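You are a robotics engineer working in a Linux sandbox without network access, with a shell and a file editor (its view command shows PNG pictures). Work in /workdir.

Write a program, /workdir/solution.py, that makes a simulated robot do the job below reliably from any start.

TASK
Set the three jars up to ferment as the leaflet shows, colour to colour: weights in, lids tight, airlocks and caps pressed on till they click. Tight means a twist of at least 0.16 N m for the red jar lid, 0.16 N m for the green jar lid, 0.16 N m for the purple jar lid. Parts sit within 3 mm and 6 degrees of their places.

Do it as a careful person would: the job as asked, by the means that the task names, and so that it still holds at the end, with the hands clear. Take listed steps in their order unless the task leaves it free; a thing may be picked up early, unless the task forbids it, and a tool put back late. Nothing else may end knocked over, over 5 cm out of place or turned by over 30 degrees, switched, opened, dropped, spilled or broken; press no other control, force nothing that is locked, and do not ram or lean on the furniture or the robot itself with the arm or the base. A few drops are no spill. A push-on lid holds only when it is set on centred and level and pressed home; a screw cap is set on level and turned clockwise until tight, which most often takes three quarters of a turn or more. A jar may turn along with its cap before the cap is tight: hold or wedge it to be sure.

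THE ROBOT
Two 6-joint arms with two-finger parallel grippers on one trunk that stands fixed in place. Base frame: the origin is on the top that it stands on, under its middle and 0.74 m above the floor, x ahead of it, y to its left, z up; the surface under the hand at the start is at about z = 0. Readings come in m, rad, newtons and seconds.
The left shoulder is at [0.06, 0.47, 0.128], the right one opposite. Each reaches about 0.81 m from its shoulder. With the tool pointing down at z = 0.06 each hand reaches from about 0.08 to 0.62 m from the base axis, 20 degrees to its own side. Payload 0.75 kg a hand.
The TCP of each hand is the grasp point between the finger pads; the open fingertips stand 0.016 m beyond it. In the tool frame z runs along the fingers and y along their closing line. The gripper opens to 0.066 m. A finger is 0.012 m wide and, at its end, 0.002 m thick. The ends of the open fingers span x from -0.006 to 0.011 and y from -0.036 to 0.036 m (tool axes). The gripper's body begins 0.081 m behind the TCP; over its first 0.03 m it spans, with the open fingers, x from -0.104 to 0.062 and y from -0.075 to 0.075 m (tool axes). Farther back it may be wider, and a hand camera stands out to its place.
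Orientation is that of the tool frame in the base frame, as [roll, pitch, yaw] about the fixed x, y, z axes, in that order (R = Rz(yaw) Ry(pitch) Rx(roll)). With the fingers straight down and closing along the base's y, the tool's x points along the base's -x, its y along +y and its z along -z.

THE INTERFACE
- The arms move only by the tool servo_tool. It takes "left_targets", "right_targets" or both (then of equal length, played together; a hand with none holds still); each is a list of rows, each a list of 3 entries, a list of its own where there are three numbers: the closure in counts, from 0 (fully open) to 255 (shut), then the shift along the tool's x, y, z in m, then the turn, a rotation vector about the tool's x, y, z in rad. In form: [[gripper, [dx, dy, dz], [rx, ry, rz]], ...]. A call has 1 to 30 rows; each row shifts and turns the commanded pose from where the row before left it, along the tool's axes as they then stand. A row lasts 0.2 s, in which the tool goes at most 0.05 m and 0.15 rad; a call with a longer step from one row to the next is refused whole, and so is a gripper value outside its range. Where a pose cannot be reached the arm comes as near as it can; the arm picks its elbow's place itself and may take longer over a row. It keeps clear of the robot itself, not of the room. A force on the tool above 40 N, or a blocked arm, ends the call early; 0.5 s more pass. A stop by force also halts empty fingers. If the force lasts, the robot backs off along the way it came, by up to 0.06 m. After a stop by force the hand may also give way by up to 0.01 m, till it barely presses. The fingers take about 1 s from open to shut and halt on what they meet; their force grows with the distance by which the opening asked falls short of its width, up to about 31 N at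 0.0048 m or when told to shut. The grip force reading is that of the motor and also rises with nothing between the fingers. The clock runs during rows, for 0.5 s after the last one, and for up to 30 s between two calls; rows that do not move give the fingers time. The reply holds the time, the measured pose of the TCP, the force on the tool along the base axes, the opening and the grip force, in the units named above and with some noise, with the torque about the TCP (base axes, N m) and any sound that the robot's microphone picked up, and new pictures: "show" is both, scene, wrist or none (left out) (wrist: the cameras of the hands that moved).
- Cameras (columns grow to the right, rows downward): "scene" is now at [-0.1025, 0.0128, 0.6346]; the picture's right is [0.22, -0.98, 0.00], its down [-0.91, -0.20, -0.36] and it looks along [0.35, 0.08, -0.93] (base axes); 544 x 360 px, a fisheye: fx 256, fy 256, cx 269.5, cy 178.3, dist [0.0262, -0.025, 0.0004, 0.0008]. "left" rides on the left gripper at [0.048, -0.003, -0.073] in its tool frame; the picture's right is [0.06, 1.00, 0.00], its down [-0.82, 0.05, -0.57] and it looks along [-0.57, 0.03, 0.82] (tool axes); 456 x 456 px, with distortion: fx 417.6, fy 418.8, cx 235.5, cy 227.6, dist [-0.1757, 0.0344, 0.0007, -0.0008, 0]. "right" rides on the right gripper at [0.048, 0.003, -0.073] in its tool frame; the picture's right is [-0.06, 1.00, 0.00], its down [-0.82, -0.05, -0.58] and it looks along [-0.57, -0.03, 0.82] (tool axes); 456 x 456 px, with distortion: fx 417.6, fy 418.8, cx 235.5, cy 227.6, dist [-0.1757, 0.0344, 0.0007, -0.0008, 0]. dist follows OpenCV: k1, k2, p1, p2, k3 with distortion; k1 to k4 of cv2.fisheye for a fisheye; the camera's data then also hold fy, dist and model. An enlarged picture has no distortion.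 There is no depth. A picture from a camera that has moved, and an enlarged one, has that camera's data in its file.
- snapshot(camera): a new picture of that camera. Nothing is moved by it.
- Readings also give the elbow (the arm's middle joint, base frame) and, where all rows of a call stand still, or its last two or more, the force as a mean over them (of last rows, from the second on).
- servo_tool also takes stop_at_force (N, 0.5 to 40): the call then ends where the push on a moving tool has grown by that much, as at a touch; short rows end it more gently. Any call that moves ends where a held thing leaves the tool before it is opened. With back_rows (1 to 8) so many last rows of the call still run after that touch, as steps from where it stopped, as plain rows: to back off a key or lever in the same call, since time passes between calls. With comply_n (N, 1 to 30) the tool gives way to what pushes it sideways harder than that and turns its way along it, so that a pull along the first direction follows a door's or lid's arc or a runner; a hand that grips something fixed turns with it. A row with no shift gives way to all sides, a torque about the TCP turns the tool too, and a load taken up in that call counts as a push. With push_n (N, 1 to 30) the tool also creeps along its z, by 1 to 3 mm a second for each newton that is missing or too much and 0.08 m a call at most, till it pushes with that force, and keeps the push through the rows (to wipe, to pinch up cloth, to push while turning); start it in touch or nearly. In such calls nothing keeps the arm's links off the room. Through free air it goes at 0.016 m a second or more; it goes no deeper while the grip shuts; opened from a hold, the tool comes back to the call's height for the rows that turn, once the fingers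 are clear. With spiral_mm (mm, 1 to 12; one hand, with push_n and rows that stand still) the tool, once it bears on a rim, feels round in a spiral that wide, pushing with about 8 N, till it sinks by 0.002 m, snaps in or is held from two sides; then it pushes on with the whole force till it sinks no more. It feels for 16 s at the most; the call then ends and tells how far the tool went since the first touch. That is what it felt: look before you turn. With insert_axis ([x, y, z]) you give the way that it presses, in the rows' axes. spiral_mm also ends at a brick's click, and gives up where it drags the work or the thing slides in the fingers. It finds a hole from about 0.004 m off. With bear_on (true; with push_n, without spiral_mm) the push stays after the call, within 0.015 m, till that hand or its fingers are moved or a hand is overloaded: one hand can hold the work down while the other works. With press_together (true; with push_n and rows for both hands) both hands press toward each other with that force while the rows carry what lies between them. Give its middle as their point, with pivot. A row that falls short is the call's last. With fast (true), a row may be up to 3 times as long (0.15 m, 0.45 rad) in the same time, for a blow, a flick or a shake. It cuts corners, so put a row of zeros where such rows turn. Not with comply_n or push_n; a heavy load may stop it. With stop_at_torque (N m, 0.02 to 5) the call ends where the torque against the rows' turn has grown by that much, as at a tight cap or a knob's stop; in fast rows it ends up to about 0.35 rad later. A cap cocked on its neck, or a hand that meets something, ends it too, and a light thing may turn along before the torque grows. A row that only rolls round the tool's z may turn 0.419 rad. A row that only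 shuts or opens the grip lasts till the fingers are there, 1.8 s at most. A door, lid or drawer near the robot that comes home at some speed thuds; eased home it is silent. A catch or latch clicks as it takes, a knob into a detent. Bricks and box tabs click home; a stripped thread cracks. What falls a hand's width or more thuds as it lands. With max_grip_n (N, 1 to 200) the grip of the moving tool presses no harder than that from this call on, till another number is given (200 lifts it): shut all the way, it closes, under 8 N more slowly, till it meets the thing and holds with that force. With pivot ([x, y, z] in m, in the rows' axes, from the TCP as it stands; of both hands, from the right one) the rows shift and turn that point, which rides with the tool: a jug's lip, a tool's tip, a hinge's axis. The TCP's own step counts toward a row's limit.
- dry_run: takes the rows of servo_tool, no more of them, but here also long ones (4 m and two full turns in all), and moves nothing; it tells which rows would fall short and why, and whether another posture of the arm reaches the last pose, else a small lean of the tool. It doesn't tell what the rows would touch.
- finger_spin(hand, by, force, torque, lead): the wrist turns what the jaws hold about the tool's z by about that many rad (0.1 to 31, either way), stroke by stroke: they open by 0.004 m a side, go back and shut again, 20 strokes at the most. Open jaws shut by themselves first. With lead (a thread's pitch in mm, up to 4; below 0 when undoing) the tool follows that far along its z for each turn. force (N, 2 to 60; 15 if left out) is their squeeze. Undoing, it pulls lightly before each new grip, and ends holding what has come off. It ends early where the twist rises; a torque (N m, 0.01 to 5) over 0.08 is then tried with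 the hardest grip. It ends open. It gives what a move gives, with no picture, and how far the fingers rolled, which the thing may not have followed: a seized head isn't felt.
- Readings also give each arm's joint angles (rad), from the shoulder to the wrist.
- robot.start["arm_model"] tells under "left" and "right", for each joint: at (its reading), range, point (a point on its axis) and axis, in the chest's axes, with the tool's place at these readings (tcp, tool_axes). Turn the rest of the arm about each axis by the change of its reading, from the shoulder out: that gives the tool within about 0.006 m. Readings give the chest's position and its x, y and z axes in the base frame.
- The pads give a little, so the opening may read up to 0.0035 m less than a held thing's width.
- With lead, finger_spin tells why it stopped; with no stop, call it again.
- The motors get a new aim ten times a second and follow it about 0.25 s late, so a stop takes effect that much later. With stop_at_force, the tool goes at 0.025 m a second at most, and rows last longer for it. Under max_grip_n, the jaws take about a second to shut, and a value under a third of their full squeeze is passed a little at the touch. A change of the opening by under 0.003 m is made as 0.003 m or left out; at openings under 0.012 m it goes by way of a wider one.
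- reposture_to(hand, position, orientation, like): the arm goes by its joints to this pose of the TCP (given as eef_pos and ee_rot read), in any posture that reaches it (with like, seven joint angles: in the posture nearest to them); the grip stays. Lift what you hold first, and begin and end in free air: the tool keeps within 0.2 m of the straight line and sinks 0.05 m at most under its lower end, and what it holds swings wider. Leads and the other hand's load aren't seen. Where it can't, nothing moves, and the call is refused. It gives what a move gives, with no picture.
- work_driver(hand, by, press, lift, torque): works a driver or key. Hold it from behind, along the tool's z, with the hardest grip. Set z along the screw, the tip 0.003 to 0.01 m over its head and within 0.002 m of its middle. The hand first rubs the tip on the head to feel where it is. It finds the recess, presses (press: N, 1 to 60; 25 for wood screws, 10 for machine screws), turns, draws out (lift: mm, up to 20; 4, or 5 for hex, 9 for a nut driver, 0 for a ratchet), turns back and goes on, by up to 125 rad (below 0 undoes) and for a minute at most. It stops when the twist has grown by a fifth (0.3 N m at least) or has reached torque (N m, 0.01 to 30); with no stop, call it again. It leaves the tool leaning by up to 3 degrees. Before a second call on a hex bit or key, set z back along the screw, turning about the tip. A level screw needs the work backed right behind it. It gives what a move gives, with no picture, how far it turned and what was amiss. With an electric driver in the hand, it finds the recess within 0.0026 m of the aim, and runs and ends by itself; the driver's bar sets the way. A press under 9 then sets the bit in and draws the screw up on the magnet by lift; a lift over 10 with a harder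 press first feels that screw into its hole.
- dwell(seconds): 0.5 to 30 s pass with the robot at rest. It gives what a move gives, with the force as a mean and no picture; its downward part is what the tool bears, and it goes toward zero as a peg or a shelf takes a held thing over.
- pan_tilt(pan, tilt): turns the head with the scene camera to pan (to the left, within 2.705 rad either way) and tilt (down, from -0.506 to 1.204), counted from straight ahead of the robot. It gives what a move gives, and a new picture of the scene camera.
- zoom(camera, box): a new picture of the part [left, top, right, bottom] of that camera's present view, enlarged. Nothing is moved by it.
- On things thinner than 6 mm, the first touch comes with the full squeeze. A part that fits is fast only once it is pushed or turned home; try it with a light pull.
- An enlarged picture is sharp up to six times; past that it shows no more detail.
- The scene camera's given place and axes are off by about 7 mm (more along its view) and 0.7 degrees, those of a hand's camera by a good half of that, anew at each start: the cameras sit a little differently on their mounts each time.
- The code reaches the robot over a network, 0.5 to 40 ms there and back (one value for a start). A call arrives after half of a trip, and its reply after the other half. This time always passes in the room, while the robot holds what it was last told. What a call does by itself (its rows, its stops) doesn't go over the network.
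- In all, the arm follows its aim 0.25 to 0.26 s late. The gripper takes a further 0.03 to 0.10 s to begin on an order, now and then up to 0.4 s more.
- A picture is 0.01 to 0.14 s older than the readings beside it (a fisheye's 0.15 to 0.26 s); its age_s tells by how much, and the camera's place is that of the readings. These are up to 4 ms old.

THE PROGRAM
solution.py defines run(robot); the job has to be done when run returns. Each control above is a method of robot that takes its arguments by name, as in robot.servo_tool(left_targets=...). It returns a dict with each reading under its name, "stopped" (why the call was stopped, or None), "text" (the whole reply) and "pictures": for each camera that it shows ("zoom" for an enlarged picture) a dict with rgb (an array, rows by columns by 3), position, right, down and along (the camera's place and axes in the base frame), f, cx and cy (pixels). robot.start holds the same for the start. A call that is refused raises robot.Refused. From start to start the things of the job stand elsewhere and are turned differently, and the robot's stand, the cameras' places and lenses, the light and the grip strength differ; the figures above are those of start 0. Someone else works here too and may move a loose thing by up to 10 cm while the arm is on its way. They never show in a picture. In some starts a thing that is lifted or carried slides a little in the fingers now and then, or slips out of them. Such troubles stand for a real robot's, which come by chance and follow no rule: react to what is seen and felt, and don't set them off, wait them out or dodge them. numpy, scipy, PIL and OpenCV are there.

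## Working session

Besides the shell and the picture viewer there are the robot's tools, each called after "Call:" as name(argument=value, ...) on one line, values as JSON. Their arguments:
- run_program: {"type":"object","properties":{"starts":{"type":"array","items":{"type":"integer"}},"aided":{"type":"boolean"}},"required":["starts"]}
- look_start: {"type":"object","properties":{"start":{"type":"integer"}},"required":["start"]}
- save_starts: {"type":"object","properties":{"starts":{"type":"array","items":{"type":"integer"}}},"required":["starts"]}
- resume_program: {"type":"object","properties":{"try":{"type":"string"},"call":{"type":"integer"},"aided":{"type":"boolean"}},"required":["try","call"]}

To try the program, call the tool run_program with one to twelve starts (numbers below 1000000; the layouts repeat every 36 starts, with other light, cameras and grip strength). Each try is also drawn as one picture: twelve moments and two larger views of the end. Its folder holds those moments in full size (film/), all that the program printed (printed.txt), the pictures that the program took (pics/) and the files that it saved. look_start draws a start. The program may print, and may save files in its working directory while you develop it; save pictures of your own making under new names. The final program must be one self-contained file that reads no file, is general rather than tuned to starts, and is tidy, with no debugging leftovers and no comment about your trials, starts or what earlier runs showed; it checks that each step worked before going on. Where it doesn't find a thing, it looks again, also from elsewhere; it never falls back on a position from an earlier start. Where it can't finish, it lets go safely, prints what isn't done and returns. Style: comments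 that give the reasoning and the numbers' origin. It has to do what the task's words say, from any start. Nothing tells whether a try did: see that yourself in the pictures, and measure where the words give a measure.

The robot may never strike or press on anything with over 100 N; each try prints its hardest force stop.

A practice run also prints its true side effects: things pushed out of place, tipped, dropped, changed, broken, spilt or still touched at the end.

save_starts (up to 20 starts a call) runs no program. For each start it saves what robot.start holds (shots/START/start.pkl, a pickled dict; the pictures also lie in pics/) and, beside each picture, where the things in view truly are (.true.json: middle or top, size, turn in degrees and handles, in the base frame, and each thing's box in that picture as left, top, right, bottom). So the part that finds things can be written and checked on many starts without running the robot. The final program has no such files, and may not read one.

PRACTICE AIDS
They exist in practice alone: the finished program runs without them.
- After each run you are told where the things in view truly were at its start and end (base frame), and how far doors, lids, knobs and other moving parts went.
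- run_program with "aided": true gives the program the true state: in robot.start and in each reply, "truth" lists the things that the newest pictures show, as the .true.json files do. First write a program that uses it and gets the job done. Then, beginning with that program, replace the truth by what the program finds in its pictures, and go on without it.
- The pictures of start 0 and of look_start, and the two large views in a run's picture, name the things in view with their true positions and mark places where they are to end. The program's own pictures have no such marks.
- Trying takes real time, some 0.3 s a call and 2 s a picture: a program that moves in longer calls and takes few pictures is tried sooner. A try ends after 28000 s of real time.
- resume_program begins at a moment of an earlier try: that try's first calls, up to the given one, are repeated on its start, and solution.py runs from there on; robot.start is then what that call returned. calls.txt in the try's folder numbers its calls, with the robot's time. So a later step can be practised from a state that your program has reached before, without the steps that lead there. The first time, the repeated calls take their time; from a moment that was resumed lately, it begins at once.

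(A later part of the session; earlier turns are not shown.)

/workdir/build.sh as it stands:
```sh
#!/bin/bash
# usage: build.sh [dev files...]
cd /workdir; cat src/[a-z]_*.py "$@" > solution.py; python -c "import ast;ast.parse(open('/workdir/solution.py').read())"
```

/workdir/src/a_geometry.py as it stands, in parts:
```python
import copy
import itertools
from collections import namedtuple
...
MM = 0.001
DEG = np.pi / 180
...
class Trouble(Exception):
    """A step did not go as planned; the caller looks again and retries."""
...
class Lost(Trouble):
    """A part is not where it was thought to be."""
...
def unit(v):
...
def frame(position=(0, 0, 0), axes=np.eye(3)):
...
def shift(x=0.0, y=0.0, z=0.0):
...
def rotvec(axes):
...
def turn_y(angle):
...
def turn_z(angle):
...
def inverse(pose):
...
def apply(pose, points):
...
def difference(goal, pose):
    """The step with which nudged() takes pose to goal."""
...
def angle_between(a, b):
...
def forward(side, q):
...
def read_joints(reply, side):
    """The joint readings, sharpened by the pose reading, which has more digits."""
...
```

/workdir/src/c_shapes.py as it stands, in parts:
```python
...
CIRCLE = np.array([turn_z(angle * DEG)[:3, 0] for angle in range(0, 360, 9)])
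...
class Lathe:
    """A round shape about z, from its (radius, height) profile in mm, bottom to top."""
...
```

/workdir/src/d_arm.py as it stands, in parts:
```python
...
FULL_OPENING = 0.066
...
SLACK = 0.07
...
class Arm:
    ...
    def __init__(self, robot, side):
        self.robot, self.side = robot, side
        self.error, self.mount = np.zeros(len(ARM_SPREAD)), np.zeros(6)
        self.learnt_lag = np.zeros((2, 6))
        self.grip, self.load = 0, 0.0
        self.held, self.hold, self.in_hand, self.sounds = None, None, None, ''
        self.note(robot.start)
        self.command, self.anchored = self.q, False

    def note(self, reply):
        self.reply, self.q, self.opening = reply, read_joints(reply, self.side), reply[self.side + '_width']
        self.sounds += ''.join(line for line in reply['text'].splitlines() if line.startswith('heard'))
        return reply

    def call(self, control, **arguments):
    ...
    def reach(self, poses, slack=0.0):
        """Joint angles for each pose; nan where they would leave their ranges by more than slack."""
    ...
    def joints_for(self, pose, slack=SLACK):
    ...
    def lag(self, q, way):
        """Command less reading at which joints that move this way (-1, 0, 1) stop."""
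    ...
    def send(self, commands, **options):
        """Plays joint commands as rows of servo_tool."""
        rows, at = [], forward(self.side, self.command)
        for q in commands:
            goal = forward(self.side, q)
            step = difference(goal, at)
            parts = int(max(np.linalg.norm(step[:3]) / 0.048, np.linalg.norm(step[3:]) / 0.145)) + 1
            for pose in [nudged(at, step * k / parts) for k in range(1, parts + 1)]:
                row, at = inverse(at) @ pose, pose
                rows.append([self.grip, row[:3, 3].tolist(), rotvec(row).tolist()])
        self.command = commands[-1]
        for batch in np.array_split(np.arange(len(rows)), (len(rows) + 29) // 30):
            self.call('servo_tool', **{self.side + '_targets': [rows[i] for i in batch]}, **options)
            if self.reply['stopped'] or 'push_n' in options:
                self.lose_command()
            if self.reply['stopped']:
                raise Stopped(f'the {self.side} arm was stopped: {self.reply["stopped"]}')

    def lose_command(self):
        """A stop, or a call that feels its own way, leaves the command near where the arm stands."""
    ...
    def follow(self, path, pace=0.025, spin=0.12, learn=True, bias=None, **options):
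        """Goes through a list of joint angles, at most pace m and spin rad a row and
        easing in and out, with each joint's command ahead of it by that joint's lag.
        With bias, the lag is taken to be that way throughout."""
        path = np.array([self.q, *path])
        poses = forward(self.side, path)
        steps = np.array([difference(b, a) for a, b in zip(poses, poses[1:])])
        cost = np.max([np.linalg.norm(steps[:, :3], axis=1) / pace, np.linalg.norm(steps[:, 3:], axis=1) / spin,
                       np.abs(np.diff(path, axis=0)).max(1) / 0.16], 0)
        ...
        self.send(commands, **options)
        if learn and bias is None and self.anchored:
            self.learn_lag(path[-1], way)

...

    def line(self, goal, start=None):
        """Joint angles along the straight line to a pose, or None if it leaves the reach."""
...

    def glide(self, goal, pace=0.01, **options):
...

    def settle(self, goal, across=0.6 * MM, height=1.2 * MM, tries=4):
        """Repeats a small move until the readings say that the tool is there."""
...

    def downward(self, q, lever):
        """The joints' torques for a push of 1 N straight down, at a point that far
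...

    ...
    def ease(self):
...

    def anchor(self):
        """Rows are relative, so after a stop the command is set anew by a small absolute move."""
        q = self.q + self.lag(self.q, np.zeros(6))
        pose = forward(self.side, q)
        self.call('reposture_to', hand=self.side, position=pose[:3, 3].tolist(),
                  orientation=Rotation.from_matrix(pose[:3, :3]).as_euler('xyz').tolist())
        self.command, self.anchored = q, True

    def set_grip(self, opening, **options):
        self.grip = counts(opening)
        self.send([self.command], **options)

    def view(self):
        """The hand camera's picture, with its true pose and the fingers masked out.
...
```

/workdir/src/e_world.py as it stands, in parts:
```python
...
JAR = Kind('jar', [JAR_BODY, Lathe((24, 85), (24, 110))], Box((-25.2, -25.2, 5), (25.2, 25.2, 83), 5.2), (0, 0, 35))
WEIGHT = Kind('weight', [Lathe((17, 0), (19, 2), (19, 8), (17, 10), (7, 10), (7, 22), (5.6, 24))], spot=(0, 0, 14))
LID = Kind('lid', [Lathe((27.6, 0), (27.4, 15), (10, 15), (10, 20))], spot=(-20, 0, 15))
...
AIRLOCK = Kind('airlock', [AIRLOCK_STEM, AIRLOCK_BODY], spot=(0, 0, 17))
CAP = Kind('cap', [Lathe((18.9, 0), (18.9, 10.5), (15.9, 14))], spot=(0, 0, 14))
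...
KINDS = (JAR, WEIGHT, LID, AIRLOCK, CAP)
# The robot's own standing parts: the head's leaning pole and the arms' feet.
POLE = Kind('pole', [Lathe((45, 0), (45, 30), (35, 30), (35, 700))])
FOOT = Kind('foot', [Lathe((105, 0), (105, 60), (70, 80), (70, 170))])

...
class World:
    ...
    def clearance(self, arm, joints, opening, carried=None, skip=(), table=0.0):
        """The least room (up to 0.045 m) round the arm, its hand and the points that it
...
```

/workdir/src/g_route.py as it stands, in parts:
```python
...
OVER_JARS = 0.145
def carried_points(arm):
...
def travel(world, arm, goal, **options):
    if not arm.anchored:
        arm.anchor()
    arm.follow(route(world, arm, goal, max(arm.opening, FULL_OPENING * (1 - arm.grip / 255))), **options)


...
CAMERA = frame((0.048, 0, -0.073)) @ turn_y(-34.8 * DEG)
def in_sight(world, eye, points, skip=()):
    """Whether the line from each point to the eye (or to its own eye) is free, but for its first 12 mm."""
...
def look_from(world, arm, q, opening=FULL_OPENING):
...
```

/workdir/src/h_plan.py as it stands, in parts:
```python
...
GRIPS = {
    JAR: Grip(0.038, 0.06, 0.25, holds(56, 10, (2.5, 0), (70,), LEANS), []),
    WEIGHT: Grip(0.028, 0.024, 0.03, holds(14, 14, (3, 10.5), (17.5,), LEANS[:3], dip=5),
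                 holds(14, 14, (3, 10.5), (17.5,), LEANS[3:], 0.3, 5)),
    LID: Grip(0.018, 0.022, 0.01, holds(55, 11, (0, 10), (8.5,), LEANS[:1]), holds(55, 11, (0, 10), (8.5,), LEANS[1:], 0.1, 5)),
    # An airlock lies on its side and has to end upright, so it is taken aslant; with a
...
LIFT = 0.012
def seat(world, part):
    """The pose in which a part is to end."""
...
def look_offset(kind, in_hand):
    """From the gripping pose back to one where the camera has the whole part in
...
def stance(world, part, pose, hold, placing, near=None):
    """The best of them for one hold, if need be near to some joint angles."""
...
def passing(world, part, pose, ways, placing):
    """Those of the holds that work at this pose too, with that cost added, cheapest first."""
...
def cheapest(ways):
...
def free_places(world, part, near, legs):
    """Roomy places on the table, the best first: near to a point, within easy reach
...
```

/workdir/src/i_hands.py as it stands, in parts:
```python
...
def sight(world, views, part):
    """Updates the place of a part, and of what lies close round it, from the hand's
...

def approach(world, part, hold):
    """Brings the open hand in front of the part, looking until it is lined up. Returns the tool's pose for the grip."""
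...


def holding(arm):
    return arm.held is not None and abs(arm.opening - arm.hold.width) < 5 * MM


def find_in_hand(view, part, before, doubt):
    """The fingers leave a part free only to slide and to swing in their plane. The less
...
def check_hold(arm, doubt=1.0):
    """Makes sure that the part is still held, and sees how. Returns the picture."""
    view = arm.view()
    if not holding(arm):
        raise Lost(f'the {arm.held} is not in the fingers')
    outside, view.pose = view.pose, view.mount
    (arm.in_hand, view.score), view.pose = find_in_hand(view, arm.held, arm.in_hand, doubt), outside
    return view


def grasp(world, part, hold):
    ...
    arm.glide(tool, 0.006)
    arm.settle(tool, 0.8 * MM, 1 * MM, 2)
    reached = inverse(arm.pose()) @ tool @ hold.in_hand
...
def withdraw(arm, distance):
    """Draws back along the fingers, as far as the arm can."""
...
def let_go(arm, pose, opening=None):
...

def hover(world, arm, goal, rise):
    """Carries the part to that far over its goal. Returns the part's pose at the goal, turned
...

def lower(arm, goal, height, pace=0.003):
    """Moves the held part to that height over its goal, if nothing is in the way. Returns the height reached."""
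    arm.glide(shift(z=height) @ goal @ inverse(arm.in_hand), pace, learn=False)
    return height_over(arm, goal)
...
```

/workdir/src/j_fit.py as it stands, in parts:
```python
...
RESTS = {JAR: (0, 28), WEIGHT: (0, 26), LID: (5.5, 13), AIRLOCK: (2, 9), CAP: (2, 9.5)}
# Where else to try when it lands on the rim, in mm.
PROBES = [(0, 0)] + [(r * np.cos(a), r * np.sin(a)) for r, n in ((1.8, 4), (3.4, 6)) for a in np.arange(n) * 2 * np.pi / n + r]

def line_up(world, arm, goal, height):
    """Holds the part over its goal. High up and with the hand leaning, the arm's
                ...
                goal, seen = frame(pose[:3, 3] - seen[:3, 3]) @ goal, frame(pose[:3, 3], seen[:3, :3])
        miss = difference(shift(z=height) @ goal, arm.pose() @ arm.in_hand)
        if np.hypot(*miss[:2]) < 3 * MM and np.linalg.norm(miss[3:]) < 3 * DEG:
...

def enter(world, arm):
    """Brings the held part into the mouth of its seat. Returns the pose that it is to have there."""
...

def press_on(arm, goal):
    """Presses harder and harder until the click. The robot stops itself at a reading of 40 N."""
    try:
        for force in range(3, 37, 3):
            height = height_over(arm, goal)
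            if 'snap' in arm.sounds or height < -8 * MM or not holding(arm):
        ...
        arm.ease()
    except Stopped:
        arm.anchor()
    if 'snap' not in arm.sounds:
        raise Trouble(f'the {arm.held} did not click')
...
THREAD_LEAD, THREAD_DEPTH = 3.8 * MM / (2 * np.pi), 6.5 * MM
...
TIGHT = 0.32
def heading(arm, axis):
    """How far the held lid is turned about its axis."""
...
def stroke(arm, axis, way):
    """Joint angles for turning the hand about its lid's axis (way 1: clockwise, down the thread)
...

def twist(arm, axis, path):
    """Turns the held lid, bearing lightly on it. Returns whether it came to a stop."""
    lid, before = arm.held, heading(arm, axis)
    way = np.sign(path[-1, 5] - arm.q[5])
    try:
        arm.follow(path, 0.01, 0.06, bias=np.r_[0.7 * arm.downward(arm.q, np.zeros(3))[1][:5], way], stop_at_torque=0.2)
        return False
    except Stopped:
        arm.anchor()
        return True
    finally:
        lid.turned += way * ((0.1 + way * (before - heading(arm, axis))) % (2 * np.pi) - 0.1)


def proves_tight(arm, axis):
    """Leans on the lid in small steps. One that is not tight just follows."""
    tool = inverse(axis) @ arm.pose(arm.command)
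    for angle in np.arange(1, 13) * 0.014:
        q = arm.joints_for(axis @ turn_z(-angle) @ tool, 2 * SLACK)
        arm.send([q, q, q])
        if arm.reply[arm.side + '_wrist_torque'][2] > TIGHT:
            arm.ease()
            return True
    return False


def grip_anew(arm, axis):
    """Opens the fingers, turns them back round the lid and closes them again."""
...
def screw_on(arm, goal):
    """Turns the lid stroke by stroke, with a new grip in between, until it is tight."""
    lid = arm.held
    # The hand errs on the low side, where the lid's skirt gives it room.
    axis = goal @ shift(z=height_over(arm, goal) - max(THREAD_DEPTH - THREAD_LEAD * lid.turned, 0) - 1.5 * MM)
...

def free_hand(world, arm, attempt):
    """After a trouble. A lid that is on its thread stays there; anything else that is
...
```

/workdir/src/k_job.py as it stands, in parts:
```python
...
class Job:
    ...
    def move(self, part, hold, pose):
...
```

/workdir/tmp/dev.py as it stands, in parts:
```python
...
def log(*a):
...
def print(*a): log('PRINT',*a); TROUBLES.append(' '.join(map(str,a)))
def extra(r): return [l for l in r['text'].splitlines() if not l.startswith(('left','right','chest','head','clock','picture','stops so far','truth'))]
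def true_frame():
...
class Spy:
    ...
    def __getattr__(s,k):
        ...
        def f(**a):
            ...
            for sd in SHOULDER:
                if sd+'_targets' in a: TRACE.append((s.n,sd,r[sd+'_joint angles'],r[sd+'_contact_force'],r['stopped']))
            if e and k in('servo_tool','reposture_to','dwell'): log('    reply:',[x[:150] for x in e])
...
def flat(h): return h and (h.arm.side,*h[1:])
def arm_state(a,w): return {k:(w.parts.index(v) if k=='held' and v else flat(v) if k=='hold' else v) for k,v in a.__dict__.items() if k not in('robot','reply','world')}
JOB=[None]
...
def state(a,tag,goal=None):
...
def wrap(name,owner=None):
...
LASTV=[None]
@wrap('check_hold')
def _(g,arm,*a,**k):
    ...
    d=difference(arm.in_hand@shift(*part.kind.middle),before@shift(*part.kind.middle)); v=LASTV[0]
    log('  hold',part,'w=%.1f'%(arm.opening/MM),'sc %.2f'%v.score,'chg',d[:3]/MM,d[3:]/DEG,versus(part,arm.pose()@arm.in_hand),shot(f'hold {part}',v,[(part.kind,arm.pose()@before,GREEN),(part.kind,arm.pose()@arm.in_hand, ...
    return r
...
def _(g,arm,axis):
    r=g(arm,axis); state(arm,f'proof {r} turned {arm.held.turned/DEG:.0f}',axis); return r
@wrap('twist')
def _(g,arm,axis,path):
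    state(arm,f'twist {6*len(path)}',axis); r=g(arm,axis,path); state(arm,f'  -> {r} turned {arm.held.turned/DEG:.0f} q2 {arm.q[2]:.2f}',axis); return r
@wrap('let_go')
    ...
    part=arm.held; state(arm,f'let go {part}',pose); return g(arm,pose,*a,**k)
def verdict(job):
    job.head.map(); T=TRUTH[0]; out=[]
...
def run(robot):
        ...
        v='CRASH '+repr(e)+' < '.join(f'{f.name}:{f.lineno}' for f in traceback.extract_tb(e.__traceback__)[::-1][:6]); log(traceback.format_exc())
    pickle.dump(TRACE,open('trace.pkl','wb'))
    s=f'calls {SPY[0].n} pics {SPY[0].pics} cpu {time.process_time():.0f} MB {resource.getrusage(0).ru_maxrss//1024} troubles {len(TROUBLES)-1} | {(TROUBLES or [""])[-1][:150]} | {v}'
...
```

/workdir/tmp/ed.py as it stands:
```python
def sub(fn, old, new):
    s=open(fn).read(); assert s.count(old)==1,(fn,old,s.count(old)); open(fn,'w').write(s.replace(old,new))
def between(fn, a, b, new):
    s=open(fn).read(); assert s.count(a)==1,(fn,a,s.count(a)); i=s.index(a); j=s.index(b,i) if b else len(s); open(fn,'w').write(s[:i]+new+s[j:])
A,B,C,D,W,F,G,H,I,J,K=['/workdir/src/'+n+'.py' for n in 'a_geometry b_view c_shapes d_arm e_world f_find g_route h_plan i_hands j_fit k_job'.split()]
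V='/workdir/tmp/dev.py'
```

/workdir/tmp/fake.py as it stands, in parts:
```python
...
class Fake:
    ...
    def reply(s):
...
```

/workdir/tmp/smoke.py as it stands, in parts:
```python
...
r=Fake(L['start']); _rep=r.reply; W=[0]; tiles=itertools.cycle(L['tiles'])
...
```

```bash
cd /workdir && cp -r src old/src_ctx7 && cat > tmp/e70.py <<'EOF'
exec(open('/workdir/tmp/ed.py').read())
sub(W,"""# The robot's own standing parts: the head's leaning pole and the arms' feet.
""","""# The robot's own standing parts: the head's leaning pole and the arms' feet, the
# latter with the margin inside which the robot holds its hands back.
""")
sub(W,"Lathe((105, 0), (105, 60), (70, 80), (70, 170))","Lathe((125, 0), (125, 88), (84, 88), (84, 172))")
sub(D,"""        With bias, the lag is taken to be that way throughout.\"\"\"
""","""        With bias, the lag is taken to be that way throughout.\"\"\"
        self.anchor()
""")
between(D,"        if learn and bias is None and self.anchored:","    def line(","""        if learn and bias is None:
            self.learn_lag(path[-1], way)

    def learn_lag(self, goal, way):
        \"\"\"A joint that ended off its goal shows by how much its lag was misjudged. One
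        that is far off was held back, and the robot may have dropped the rest of the command.\"\"\"
        if np.abs(goal - self.q).max() > 0.045:
            self.lose_command()
        elif self.anchored:
            miss = np.clip(goal - self.q, -0.012, 0.012) * np.abs(way)
            self.learnt_lag = np.clip(self.learnt_lag + 0.7 * miss * np.array([way < 0, way > 0]), -0.02, 0.02)

""")
between(D,"    def settle(","    def downward(","""    def settle(self, goal, across=0.6 * MM, height=1.2 * MM):
        \"\"\"Repeats a small move until the readings say that the tool is there. A joint
        that has to turn back may jump, so a wider miss is taken each time.\"\"\"
        for wider in (1, 1, 1.3, 1.7, 2.2, 3):
            miss = difference(goal, self.pose()) / wider
            if np.hypot(*miss[:2]) < across and abs(miss[2]) < height and np.linalg.norm(miss[3:]) < 0.6 * DEG:
                break
            self.glide(goal)

""")
between(D,"    def anchor(","    def set_grip(","""    def anchor(self):
        \"\"\"Rows are relative, so a command that is not known exactly is set anew by a small
        absolute move. Where the robot refuses that, the guess serves until the next move.\"\"\"
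        if not self.anchored:
            q = self.q + self.lag(self.q, np.zeros(6))
            pose = forward(self.side, q)
            with contextlib.suppress(Trouble):
                self.call('reposture_to', hand=self.side, position=pose[:3, 3].tolist(),
                          orientation=Rotation.from_matrix(pose[:3, :3]).as_euler('xyz').tolist())
                self.command, self.anchored = q, True

""")
sub(D,"        self.command, self.anchored = self.q, False\n","        self.lose_command()\n")
sub(D,"""        self.reply, self.q, self.opening = reply, read_joints(reply, self.side), reply[self.side + '_width']
""","""        self.reply, self.q, self.opening = reply, read_joints(reply, self.side), reply[self.side + '_width']
        self.torque = reply[self.side + '_wrist_torque'][2]
""")
sub(A,"import copy\n","import contextlib\nimport copy\n")
sub(G,"""    if not arm.anchored:
        arm.anchor()
    arm.follow(route""","""    arm.follow(route""")

between(I,"def approach(","def holding(","""def looks(world, part, hold, tool):
    \"\"\"The postures from which a part is looked at before it is gripped. An airlock may lean,
    and its height shows only from two sides. Seen end-on, its clear body hides its stem, so
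    for the looks the hand swings about it as far as it takes to see it from the side.\"\"\"
    arm, back = hold.arm, look_offset(part.kind, hold.in_hand)
    if part.kind is not AIRLOCK:
        return [arm.joints_for(tool @ back)]
    middle, swings = shift(*apply(hold.in_hand, AIRLOCK.middle)), np.arange(-60, 61, 10) * DEG
    asides = np.array([shift(0, y, -abs(y) / 2) for y in (0.035, -0.035, 0)])
    tools = (tool @ middle @ turn_y(swings) @ inverse(middle) @ back)[:, None] @ asides
    joints, eyes = arm.reach(tools), (tools @ CAMERA)[..., :3, 3]
    good = np.abs(joints - arm.joints_for(tool)).max(-1) < 1.5
    good[good] = ((world.clearance(arm, joints[good], FULL_OPENING) > 0.008)
                  & in_sight(world, eyes[good], np.tile(apply(part.pose, AIRLOCK.spot), (good.sum(), 1)), [part]))
    end_on = np.abs(unit(eyes[:, 2] - part.middle) @ part.pose[:3, 2])
    best = np.argmin(4 * np.maximum(end_on - 0.45, 0) + 0.3 * np.abs(swings) + 9 * ~good[:, 2] + ~good[:, :2].any(1))
    return [*joints[best, :2][good[best, :2]][:1], joints[best, 2] if good[best, 2] else arm.joints_for(tool @ back)]


def approach(world, part, hold):
    \"\"\"Brings the open hand in front of the part, looking until the part is where the
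    last look was aimed. Returns the tool's pose for the grip.\"\"\"
    arm, back = hold.arm, look_offset(part.kind, hold.in_hand)
    tool = stance(world, part, part.pose, hold, False)
    for _ in range(3):
        seen = sight(world, [look_from(world, arm, q) for q in looks(world, part, hold, tool)], part)
        before, tool = tool, stance(world, part, part.pose, hold, False, arm.joints_for(tool))
        miss = difference(tool @ back, before @ back)
        if np.linalg.norm(miss[:3]) < 0.02 and np.linalg.norm(miss[3:]) < 22 * DEG:
            if part.kind is AIRLOCK:
                travel(world, arm, arm.joints_for(tool @ back))
            return seen @ inverse(part.pose) @ tool
    raise Trouble(f'the {part} seems to be somewhere else at each look')


""")
sub(I,"arm.settle(tool, 0.8 * MM, 1 * MM, 2)","arm.settle(tool, 1 * MM, 1.2 * MM)")
between(I,"def hover(","def lower(","""def steered(arm):
    \"\"\"The part's pose in the tool's frame by which the hand is steered. A lid that has
    swung in the fingers swings back as it is set down, so the hand does not follow that.\"\"\"
    if arm.held.kind is not LID:
        return arm.in_hand
    return frame(apply(arm.in_hand, LID.middle), arm.hold.in_hand[:3, :3]) @ shift(*-LID.middle)


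def hover(world, arm, goal, rise):
    \"\"\"Carries the part to that far over its goal. Returns the part's pose at the goal, turned
    as it is held. If the part has swung on the way, the hand is set anew.\"\"\"
    part = arm.held
    for _ in range(3):
        before = steered(arm)
        tool = stance(world, part, goal, arm.hold._replace(in_hand=before), True)
        travel(world, arm, arm.joints_for(shift(z=rise) @ tool), pace=0.018 if part.kind is JAR else 0.025)
        check_hold(arm, 0.7)
        if np.linalg.norm(rotvec(inverse(before) @ steered(arm))) < 5 * DEG:
            break
    return tool @ before


def height_over(arm, goal):
    return (arm.pose() @ steered(arm))[2, 3] - goal[2, 3]


def hold_at(arm, goal, height):
    arm.settle(shift(z=height) @ goal @ inverse(steered(arm)))


""")
sub(I,"arm.glide(shift(z=height) @ goal @ inverse(arm.in_hand), pace, learn=False)","arm.glide(shift(z=height) @ goal @ inverse(steered(arm)), pace, learn=False)")

between(J,"# Where else to try when","def line_up(","""# Where else to try when it lands on the rim. The seats take a miss of about 2 mm.
PROBES = np.vstack([(0, 0, 0), 2 * MM * CIRCLE[::7], 4 * MM * CIRCLE[2::4]])


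""")
sub(J,"miss = difference(shift(z=height) @ goal, arm.pose() @ arm.in_hand)","miss = difference(shift(z=height) @ goal, arm.pose() @ steered(arm))")
between(J,"def enter(","def press_on(","""def goes_in(arm, goal):
    \"\"\"Lowers the part in steps, so that the push stays light if it lands on the rim.\"\"\"
    part = arm.held
    rest, rim = np.array(RESTS[part.kind]) * MM
    for height in np.linspace(rim, rest - 3 * MM, int((rim - rest) / (8 * MM)) + 2)[1:]:
        if part.kind is WEIGHT and height < 0:
            hold_at(arm, goal, 7 * MM)
        reached = lower(arm, goal, height)
        if not holding(arm):
            raise Lost(f'the {part} slipped out over its place')
        if reached > height + 4.5 * MM:
            break
    if part.kind is LID:
        # With one side caught on the rim, it sinks half the way and leans by 8 degrees.
        check_hold(arm)
        if angle_between((arm.pose() @ arm.in_hand)[:3, 2], EZ) > 4.5 * DEG:
            return False
    return reached < rest + min((rim - rest) * 0.6, 8 * MM)


def enter(world, arm):
    \"\"\"Brings the held part into the mouth of its seat. Returns the pose that it is to have there.\"\"\"
    part = arm.held
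    above = (RESTS[part.kind][1] + 4) * MM
    aim = line_up(world, arm, hover(world, arm, seat(world, part), GRIPS[part.kind].rise), above + 2 * MM)
    probes, likely = list(PROBES), np.zeros(3)
    for _ in range(13):
        probe = probes.pop(np.linalg.norm(probes - likely, axis=1).argmin())
        goal, before = frame(probe) @ aim, arm.in_hand
        hold_at(arm, goal, above)
        if goes_in(arm, goal):
            return goal
        lower(arm, goal, above)
        check_hold(arm, 0.5)
        # What goes over a neck is tipped up on the side that landed on the rim: it has to go that way.
        lean = arm.pose()[:3, :3] @ (arm.in_hand - before)[:3, 2] * [1, 1, 0]
        if part.kind in (LID, CAP) and np.linalg.norm(lean) > 3 * DEG:
            likely = probe - 2 * MM * unit(lean)
    raise Trouble(f'the {part} does not go into its place')


""")
sub(J,"""    except Stopped:
        arm.anchor()
    if 'snap' not in""","""    if 'snap' not in""")
sub(J,"""    try:
        for force in range(3, 37, 3):""","""    with contextlib.suppress(Stopped):
        for force in range(3, 37, 3):""")
between(J,"def twist(","def grip_anew(","""def twist(arm, axis, path):
    \"\"\"Turns the held lid, bearing lightly on it. Returns whether it met resistance. The stop goes
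    by the torque's growth within a call, so a twist is one call, and a rise at its very end counts too.\"\"\"
    lid, before = arm.held, heading(arm, axis)
    way = np.sign(path[-1, 5] - arm.q[5])
    try:
        arm.follow(path[:14], 0.01, 0.06, bias=np.r_[0.7 * arm.downward(arm.q, np.zeros(3))[1][:5], way], stop_at_torque=0.2)
        return arm.torque > 0.2
    except Stopped:
        arm.anchor()
        return True
    finally:
        lid.turned += way * ((0.1 + way * (before - heading(arm, axis))) % (2 * np.pi) - 0.1)


def proves_tight(arm, axis):
    \"\"\"Leans on the lid in small steps. One that is not tight just follows.\"\"\"
    tool = inverse(axis) @ arm.pose(arm.command)
    for angle in np.arange(1, 13) * 0.014:
        q = arm.joints_for(axis @ turn_z(-angle) @ tool, 2 * SLACK)
        arm.send([q, q, q])
        if arm.torque > TIGHT:
            return True
    return False


""")
between(J,"    lid = arm.held\n    # The hand errs","        if not holding(arm):\n            raise Lost(f'the fingers slipped","""    lid, arm.in_hand = arm.held, steered(arm)
    # The hand errs on the low side, where the lid's skirt gives it room.
    axis = goal @ shift(z=height_over(arm, goal) - max(THREAD_DEPTH - THREAD_LEAD * lid.turned, 0) - 1.5 * MM)
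    for _ in range(36):
        path = stroke(arm, axis, 1)
        if len(path) < 3:
            grip_anew(arm, axis)
        else:
            tight = twist(arm, axis, path) and holding(arm) and proves_tight(arm, axis)
            arm.ease()
            if tight and lid.turned > np.pi:
                return
            if tight:
                # It binds too soon, so it sits askew: turned back, it drops level.
                for _ in range(int(lid.turned / (84 * DEG) + 1.5)):
                    back = stroke(arm, axis, -1)
                    if len(back):
                        twist(arm, axis, back)
                lid.turned = 0.0
""")
between(J,"def free_hand(","","""def lay_down(world, arm, pose):
    \"\"\"For a part that has swung too far to be stood down: it is let go as low as can be.\"\"\"
    tool = stance(world, arm.held, pose, arm.hold, True)
    tool[2, 3] -= min(apply(tool, carried_points(arm))[:, 2].min(), 0)
    travel(world, arm, arm.joints_for(shift(z=LIFT) @ tool))
    arm.glide(tool, 0.004)
    arm.held.home = pose
    let_go(arm, None)


def free_hand(world, arm, attempt):
    \"\"\"After a trouble. A lid that is on its thread stays there; anything else that is
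    still held goes to a free place on the table, at each attempt to another.\"\"\"
    part = arm.held
    if part is None:
        if arm.pose()[2, 3] < OVER_JARS + 0.08:
            withdraw(arm, 0.04)
    elif part.turned:
        let_go(arm, seat(world, part) @ shift(z=max(THREAD_DEPTH - THREAD_LEAD * part.turned, 0)))
    elif arm.opening < 4 * MM or attempt == 4:
        let_go(arm, None)
    else:
        arm.hold = arm.hold._replace(width=arm.opening)
        hold, down = (arm.hold._replace(in_hand=steered(arm)), put_down) if attempt < 2 else (arm.hold, lay_down)
        places = itertools.islice(free_places(world, part, part.home[:3, 3], [[hold]]), 2 * attempt, 2 * attempt + 8)
        down(world, arm, min((pose for poses in places for pose in poses),
                             key=lambda pose: round(min(cheapest(passing(world, part, pose, [hold], True)) - hold.cost, 99))))
""")
EOF
python tmp/e70.py && grep -n "anchor" src/*.py && cat tmp/smoke.py | head -60
```

```text
src/d_arm.py:96:        self.command, self.anchored = self.q + self.lag(self.q, np.zeros(6)), False
src/d_arm.py:102:        self.anchor()
src/d_arm.py:128:        elif self.anchored:
src/d_arm.py:172:    def anchor(self):
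src/d_arm.py:175:        if not self.anchored:
src/d_arm.py:181:                self.command, self.anchored = q, True
src/j_fit.py:120:        arm.anchor()
# runs solution.py offline on a layout with stubs for seeing: smoke.py START
import sys,os,pickle,tempfile,json
S=int(sys.argv[1]); os.chdir(tempfile.mkdtemp()); here=os.getcwd()
exec(compile(open('/workdir/solution.py').read(),'solution.py','exec')); exec(open('/workdir/tmp/fake.py').read())
L=pickle.load(open(f'/workdir/runs/012_start{S}/log.pkl','rb'))
r=Fake(L['start']); _rep=r.reply; W=[0]; tiles=itertools.cycle(L['tiles'])
def rep():
    x=_rep(); x['pictures']={h:L['start']['pictures'][h] for h in SHOULDER}
    for h in SHOULDER:
        if r.w[h]<0.001: x[h+'_width']=W[0]
        x[h+'_wrist_torque']=[0,0,0.4]
    x['text']='heard: snap' if B[0] else ''; B[0]=0; return x
r.reply=rep; B=[0]; TW=[0]
_st=r.servo_tool
def st(**k):
    x=_st(**k)
    if 'stop_at_torque' in k:
        TW[0]+=1
        if TW[0]%3==0: x['stopped']='torque'
    return x
r.servo_tool=st
r.pan_tilt=lambda **k: L['scene']; r.zoom=lambda **k: next(tiles)
_pk=pick
def pick(world,part,hold): W[0]=hold.width; return _pk(world,part,hold)
_bd=Arm.bear_down
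def bd(s,t,p,f): B[0]=f>8; _bd(s,t,p,0)
Arm.bear_down=bd
_prep=Job.prepare
def prep(self):
    global refine,survey,sight,support,see_on_seat,find_in_hand
    _prep(self)
    refine=lambda views,thing,pose,*a,**k:(pose,1.0)
    sight=lambda world,views,part,*a,**k: part.pose
    see_on_seat=lambda w,v,p:p.pose; find_in_hand=lambda v,p,b,d:(b,0.7)
    support=lambda view,kind,pose,steps,gap: np.zeros(len(steps))+0.7
    Head.map=lambda s:None; survey=lambda v,w,things,*a:{t:1 for t in things if t.pose is not None}
Job.prepare=prep
calibrate=lambda *a: None
shot=lambda *a,**k:''
Arm.lag=lambda s,q,way: np.zeros(6)
run(r); builtins.print(here+'/log.txt')
```

```bash
cd /workdir && cat > tmp/e71.py <<'EOF'
exec(open('/workdir/tmp/ed.py').read())
sub(V,"if not l.startswith(('left','right','chest'","if not l.startswith(('left_','right_','chest'")
sub(V,"def verdict(job):","""SETTLES=[]
@wrap('settle',Arm)
def _(g,self,goal,*a):
    seq=[difference(goal,self.pose())]; gl=self.glide
    def glide(*a,**k): r=gl(*a,**k); seq.append(difference(goal,self.pose())); return r
    self.glide=glide
    try: return g(self,goal,*a)
    finally: del self.glide; SETTLES.append((SPY[0].n,self.side,a,np.array(seq)))
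FOLLOWS=[]
@wrap('learn_lag',Arm)
def _(g,self,goal,way):
    FOLLOWS.append((SPY[0].n,self.side,self.load,goal,way,self.command,self.q,self.anchored))
    if np.abs(goal-self.q).max()>0.045: log('  HELD BACK',self.side,(goal-self.q)*1000,self.q*100)
    return g(self,goal,way)
def verdict(job):""")
sub(V,"pickle.dump(TRACE,open('trace.pkl','wb'))","pickle.dump(TRACE,open('trace.pkl','wb')); pickle.dump((SETTLES,FOLLOWS),open('moves.pkl','wb'))")
sub(V,"""    r=g(arm,axis); state(arm,f'proof {r} turned {arm.held.turned/DEG:.0f}',axis); return r""",
"""    n=len(TRACE); r=g(arm,axis); state(arm,f'proof {r} turned {arm.held.turned/DEG:.0f} {[round(t[5]*100) for t in TRACE[n-1:]]}',axis); return r""")
sub(V,"r[sd+'_contact_force'],r['stopped']))","r[sd+'_contact_force'],r['stopped'],r[sd+'_wrist_torque'][2]))")
sub(V,"""    state(arm,f'twist {6*len(path)}',axis); r=g(arm,axis,path); state(arm,f'  -> {r} turned""","""    r=g(arm,axis,path); state(arm,f'twist {6*len(path)} -> {r} turned""")
sub(V,"if k not in('robot','reply','world')}","if k not in('robot','reply','world','glide')}")
sub(I,"    (arm.in_hand, view.score), view.pose = find_in_hand(view, arm.held, arm.in_hand, doubt), outside\n","    arm.in_hand, view.pose = find_in_hand(view, arm.held, arm.in_hand, doubt)[0], outside\n")
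sub(V,"'sc %.2f'%v.score,","'sc %.2f'%LASTSCORE[0],")
sub(V,"@wrap('check_hold')","""LASTSCORE=[0]
@wrap('find_in_hand')
def _(g,*a): r=g(*a); LASTSCORE[0]=r[1]; return r
@wrap('check_hold')""")
EOF
python tmp/e71.py && ./build.sh tmp/dev.py && (time python tmp/smoke.py 24) 2>&1 | tail -8
```

```text
calls 4339 pics 4340 cpu 108 MB 259 troubles 21 | Not done: red lid, green lid, purple lid, red airlock, green airlock, purple airlock, red cap, green cap, purple cap | rJ[ 96 159 -10] gJ[-84 494 -10] pJ[-81 370 -10] rW[-13 112 -84] gW[ 96 -73 -84] pW[-76 -60 -84] rL[ -30 -788  -97] gL[ -64 -492  -97] pL[ 183 -389  -97] rA[-279 -457 -134] gA[  -8 -682 -134] pA[ 136 -457 -134] rC[-217 -604 -181] gC[ 179 -417 -181] pC[ 233 -639 -181]
/tmp/tmpymazgiug/log.txt

real	1m26.098s
user	1m47.094s
sys	0m0.560s
```

```bash
cd /workdir && python - <<'EOF'
exec(open('/workdir/tmp/ed.py').read())
sub('tmp/smoke.py',"x[h+'_wrist_torque']=[0,0,0.4]","x[h+'_wrist_torque']=[0,0,0.4 if JOB[0] and any(a.held and a.held.turned>9 for a in JOB[0].arms) else 0]")
sub('tmp/smoke.py',"TW[0]%3==0","TW[0]%5==0")
EOF
(python tmp/smoke.py 24 2>&1 | tail -3 | cut -c1-200) & (python tmp/smoke.py 2 2>&1 | tail -3| cut -c1-200); wait; cat tmp/an50.py | head -30
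```

```text
calls 545 pics 546 cpu 64 MB 285 troubles 1 | All three jars are set up. | rJ[-146  112  -10] gJ[208 324 -10] pJ[-165  183  -10] rW[-102   86  -84] gW[-127  -82  -84] pW[-83 225 -84] rL[ 258 -386  -97
/tmp/tmpsfym8qmp/log.txt
calls 563 pics 564 cpu 71 MB 267 troubles 1 | All three jars are set up. | rJ[ 96 159 -10] gJ[-84 494 -10] pJ[-81 370 -10] rW[-13 112 -84] gW[ 96 -73 -84] pW[-76 -60 -84] rL[ -30 -788  -97] gL[ -64 -4
/tmp/tmph95cz904/log.txt
# offline plans on the saved maps
exec(open('/workdir/tmp/dv.py').read()); exec(open('/workdir/tmp/fake.py').read())
import os
start=pickle.load(open('/workdir/runs/012_start2/log.pkl','rb'))['start']
def world_of(s):
    g=sorted(glob.glob(f'/workdir/runs/03[1-9]_start{s}/s000.pkl'))
    if g:
        w=Shot(g[-1]).world
        for t in w.fixed+w.parts: t.detours=0; t.tried=[]
    else:
        w=World()
        for t,p in zip(w.fixed+w.parts,pickle.load(open(f'/workdir/tmp/poses{s}.pkl','rb'))): t.pose=p
    W=[p for p in w.parts if p.kind is WEIGHT and p.pose is not None]
    for p,q in zip(W,sorted([p.pose for p in W],key=lambda T:-T[1,3])): p.pose=q
    return w
def hs(h):
    T=inverse(h.in_hand); return '%s%d/%d'%(h.arm.side[0],round(np.arctan2(T[0,2],-T[2,2])/DEG),round(h.opening/MM))
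if __name__=='__main__':
  for s in [int(a) for a in sys.argv[1:]]:
    w=world_of(s); r=Fake(start); arms=[Arm(r,x) for x in SHOULDER]; out=[]; t0=time.time()
    for p in w.parts:
        if p.pose is None: continue
        t1=time.time(); c,h,sp=plan(w,arms,p)
        if c>2.5 or sp is not None: out.append(p.colour[0]+p.kind.name[0].upper()+':%.1f'%c+(hs(h) if h else '')+('' if sp is None else '>%.2f,%.2f'%tuple(apply(sp,p.kind.middle)[:2]))+('(%.0fs)'%(time.time()-t1) if time.time()-t1>3 else ''))
    print(s,'R%.2f,%.2f'%tuple(w.rack.pose[:2,3]),'%.0fs'%(time.time()-t0),' '.join(out),flush=True)
```

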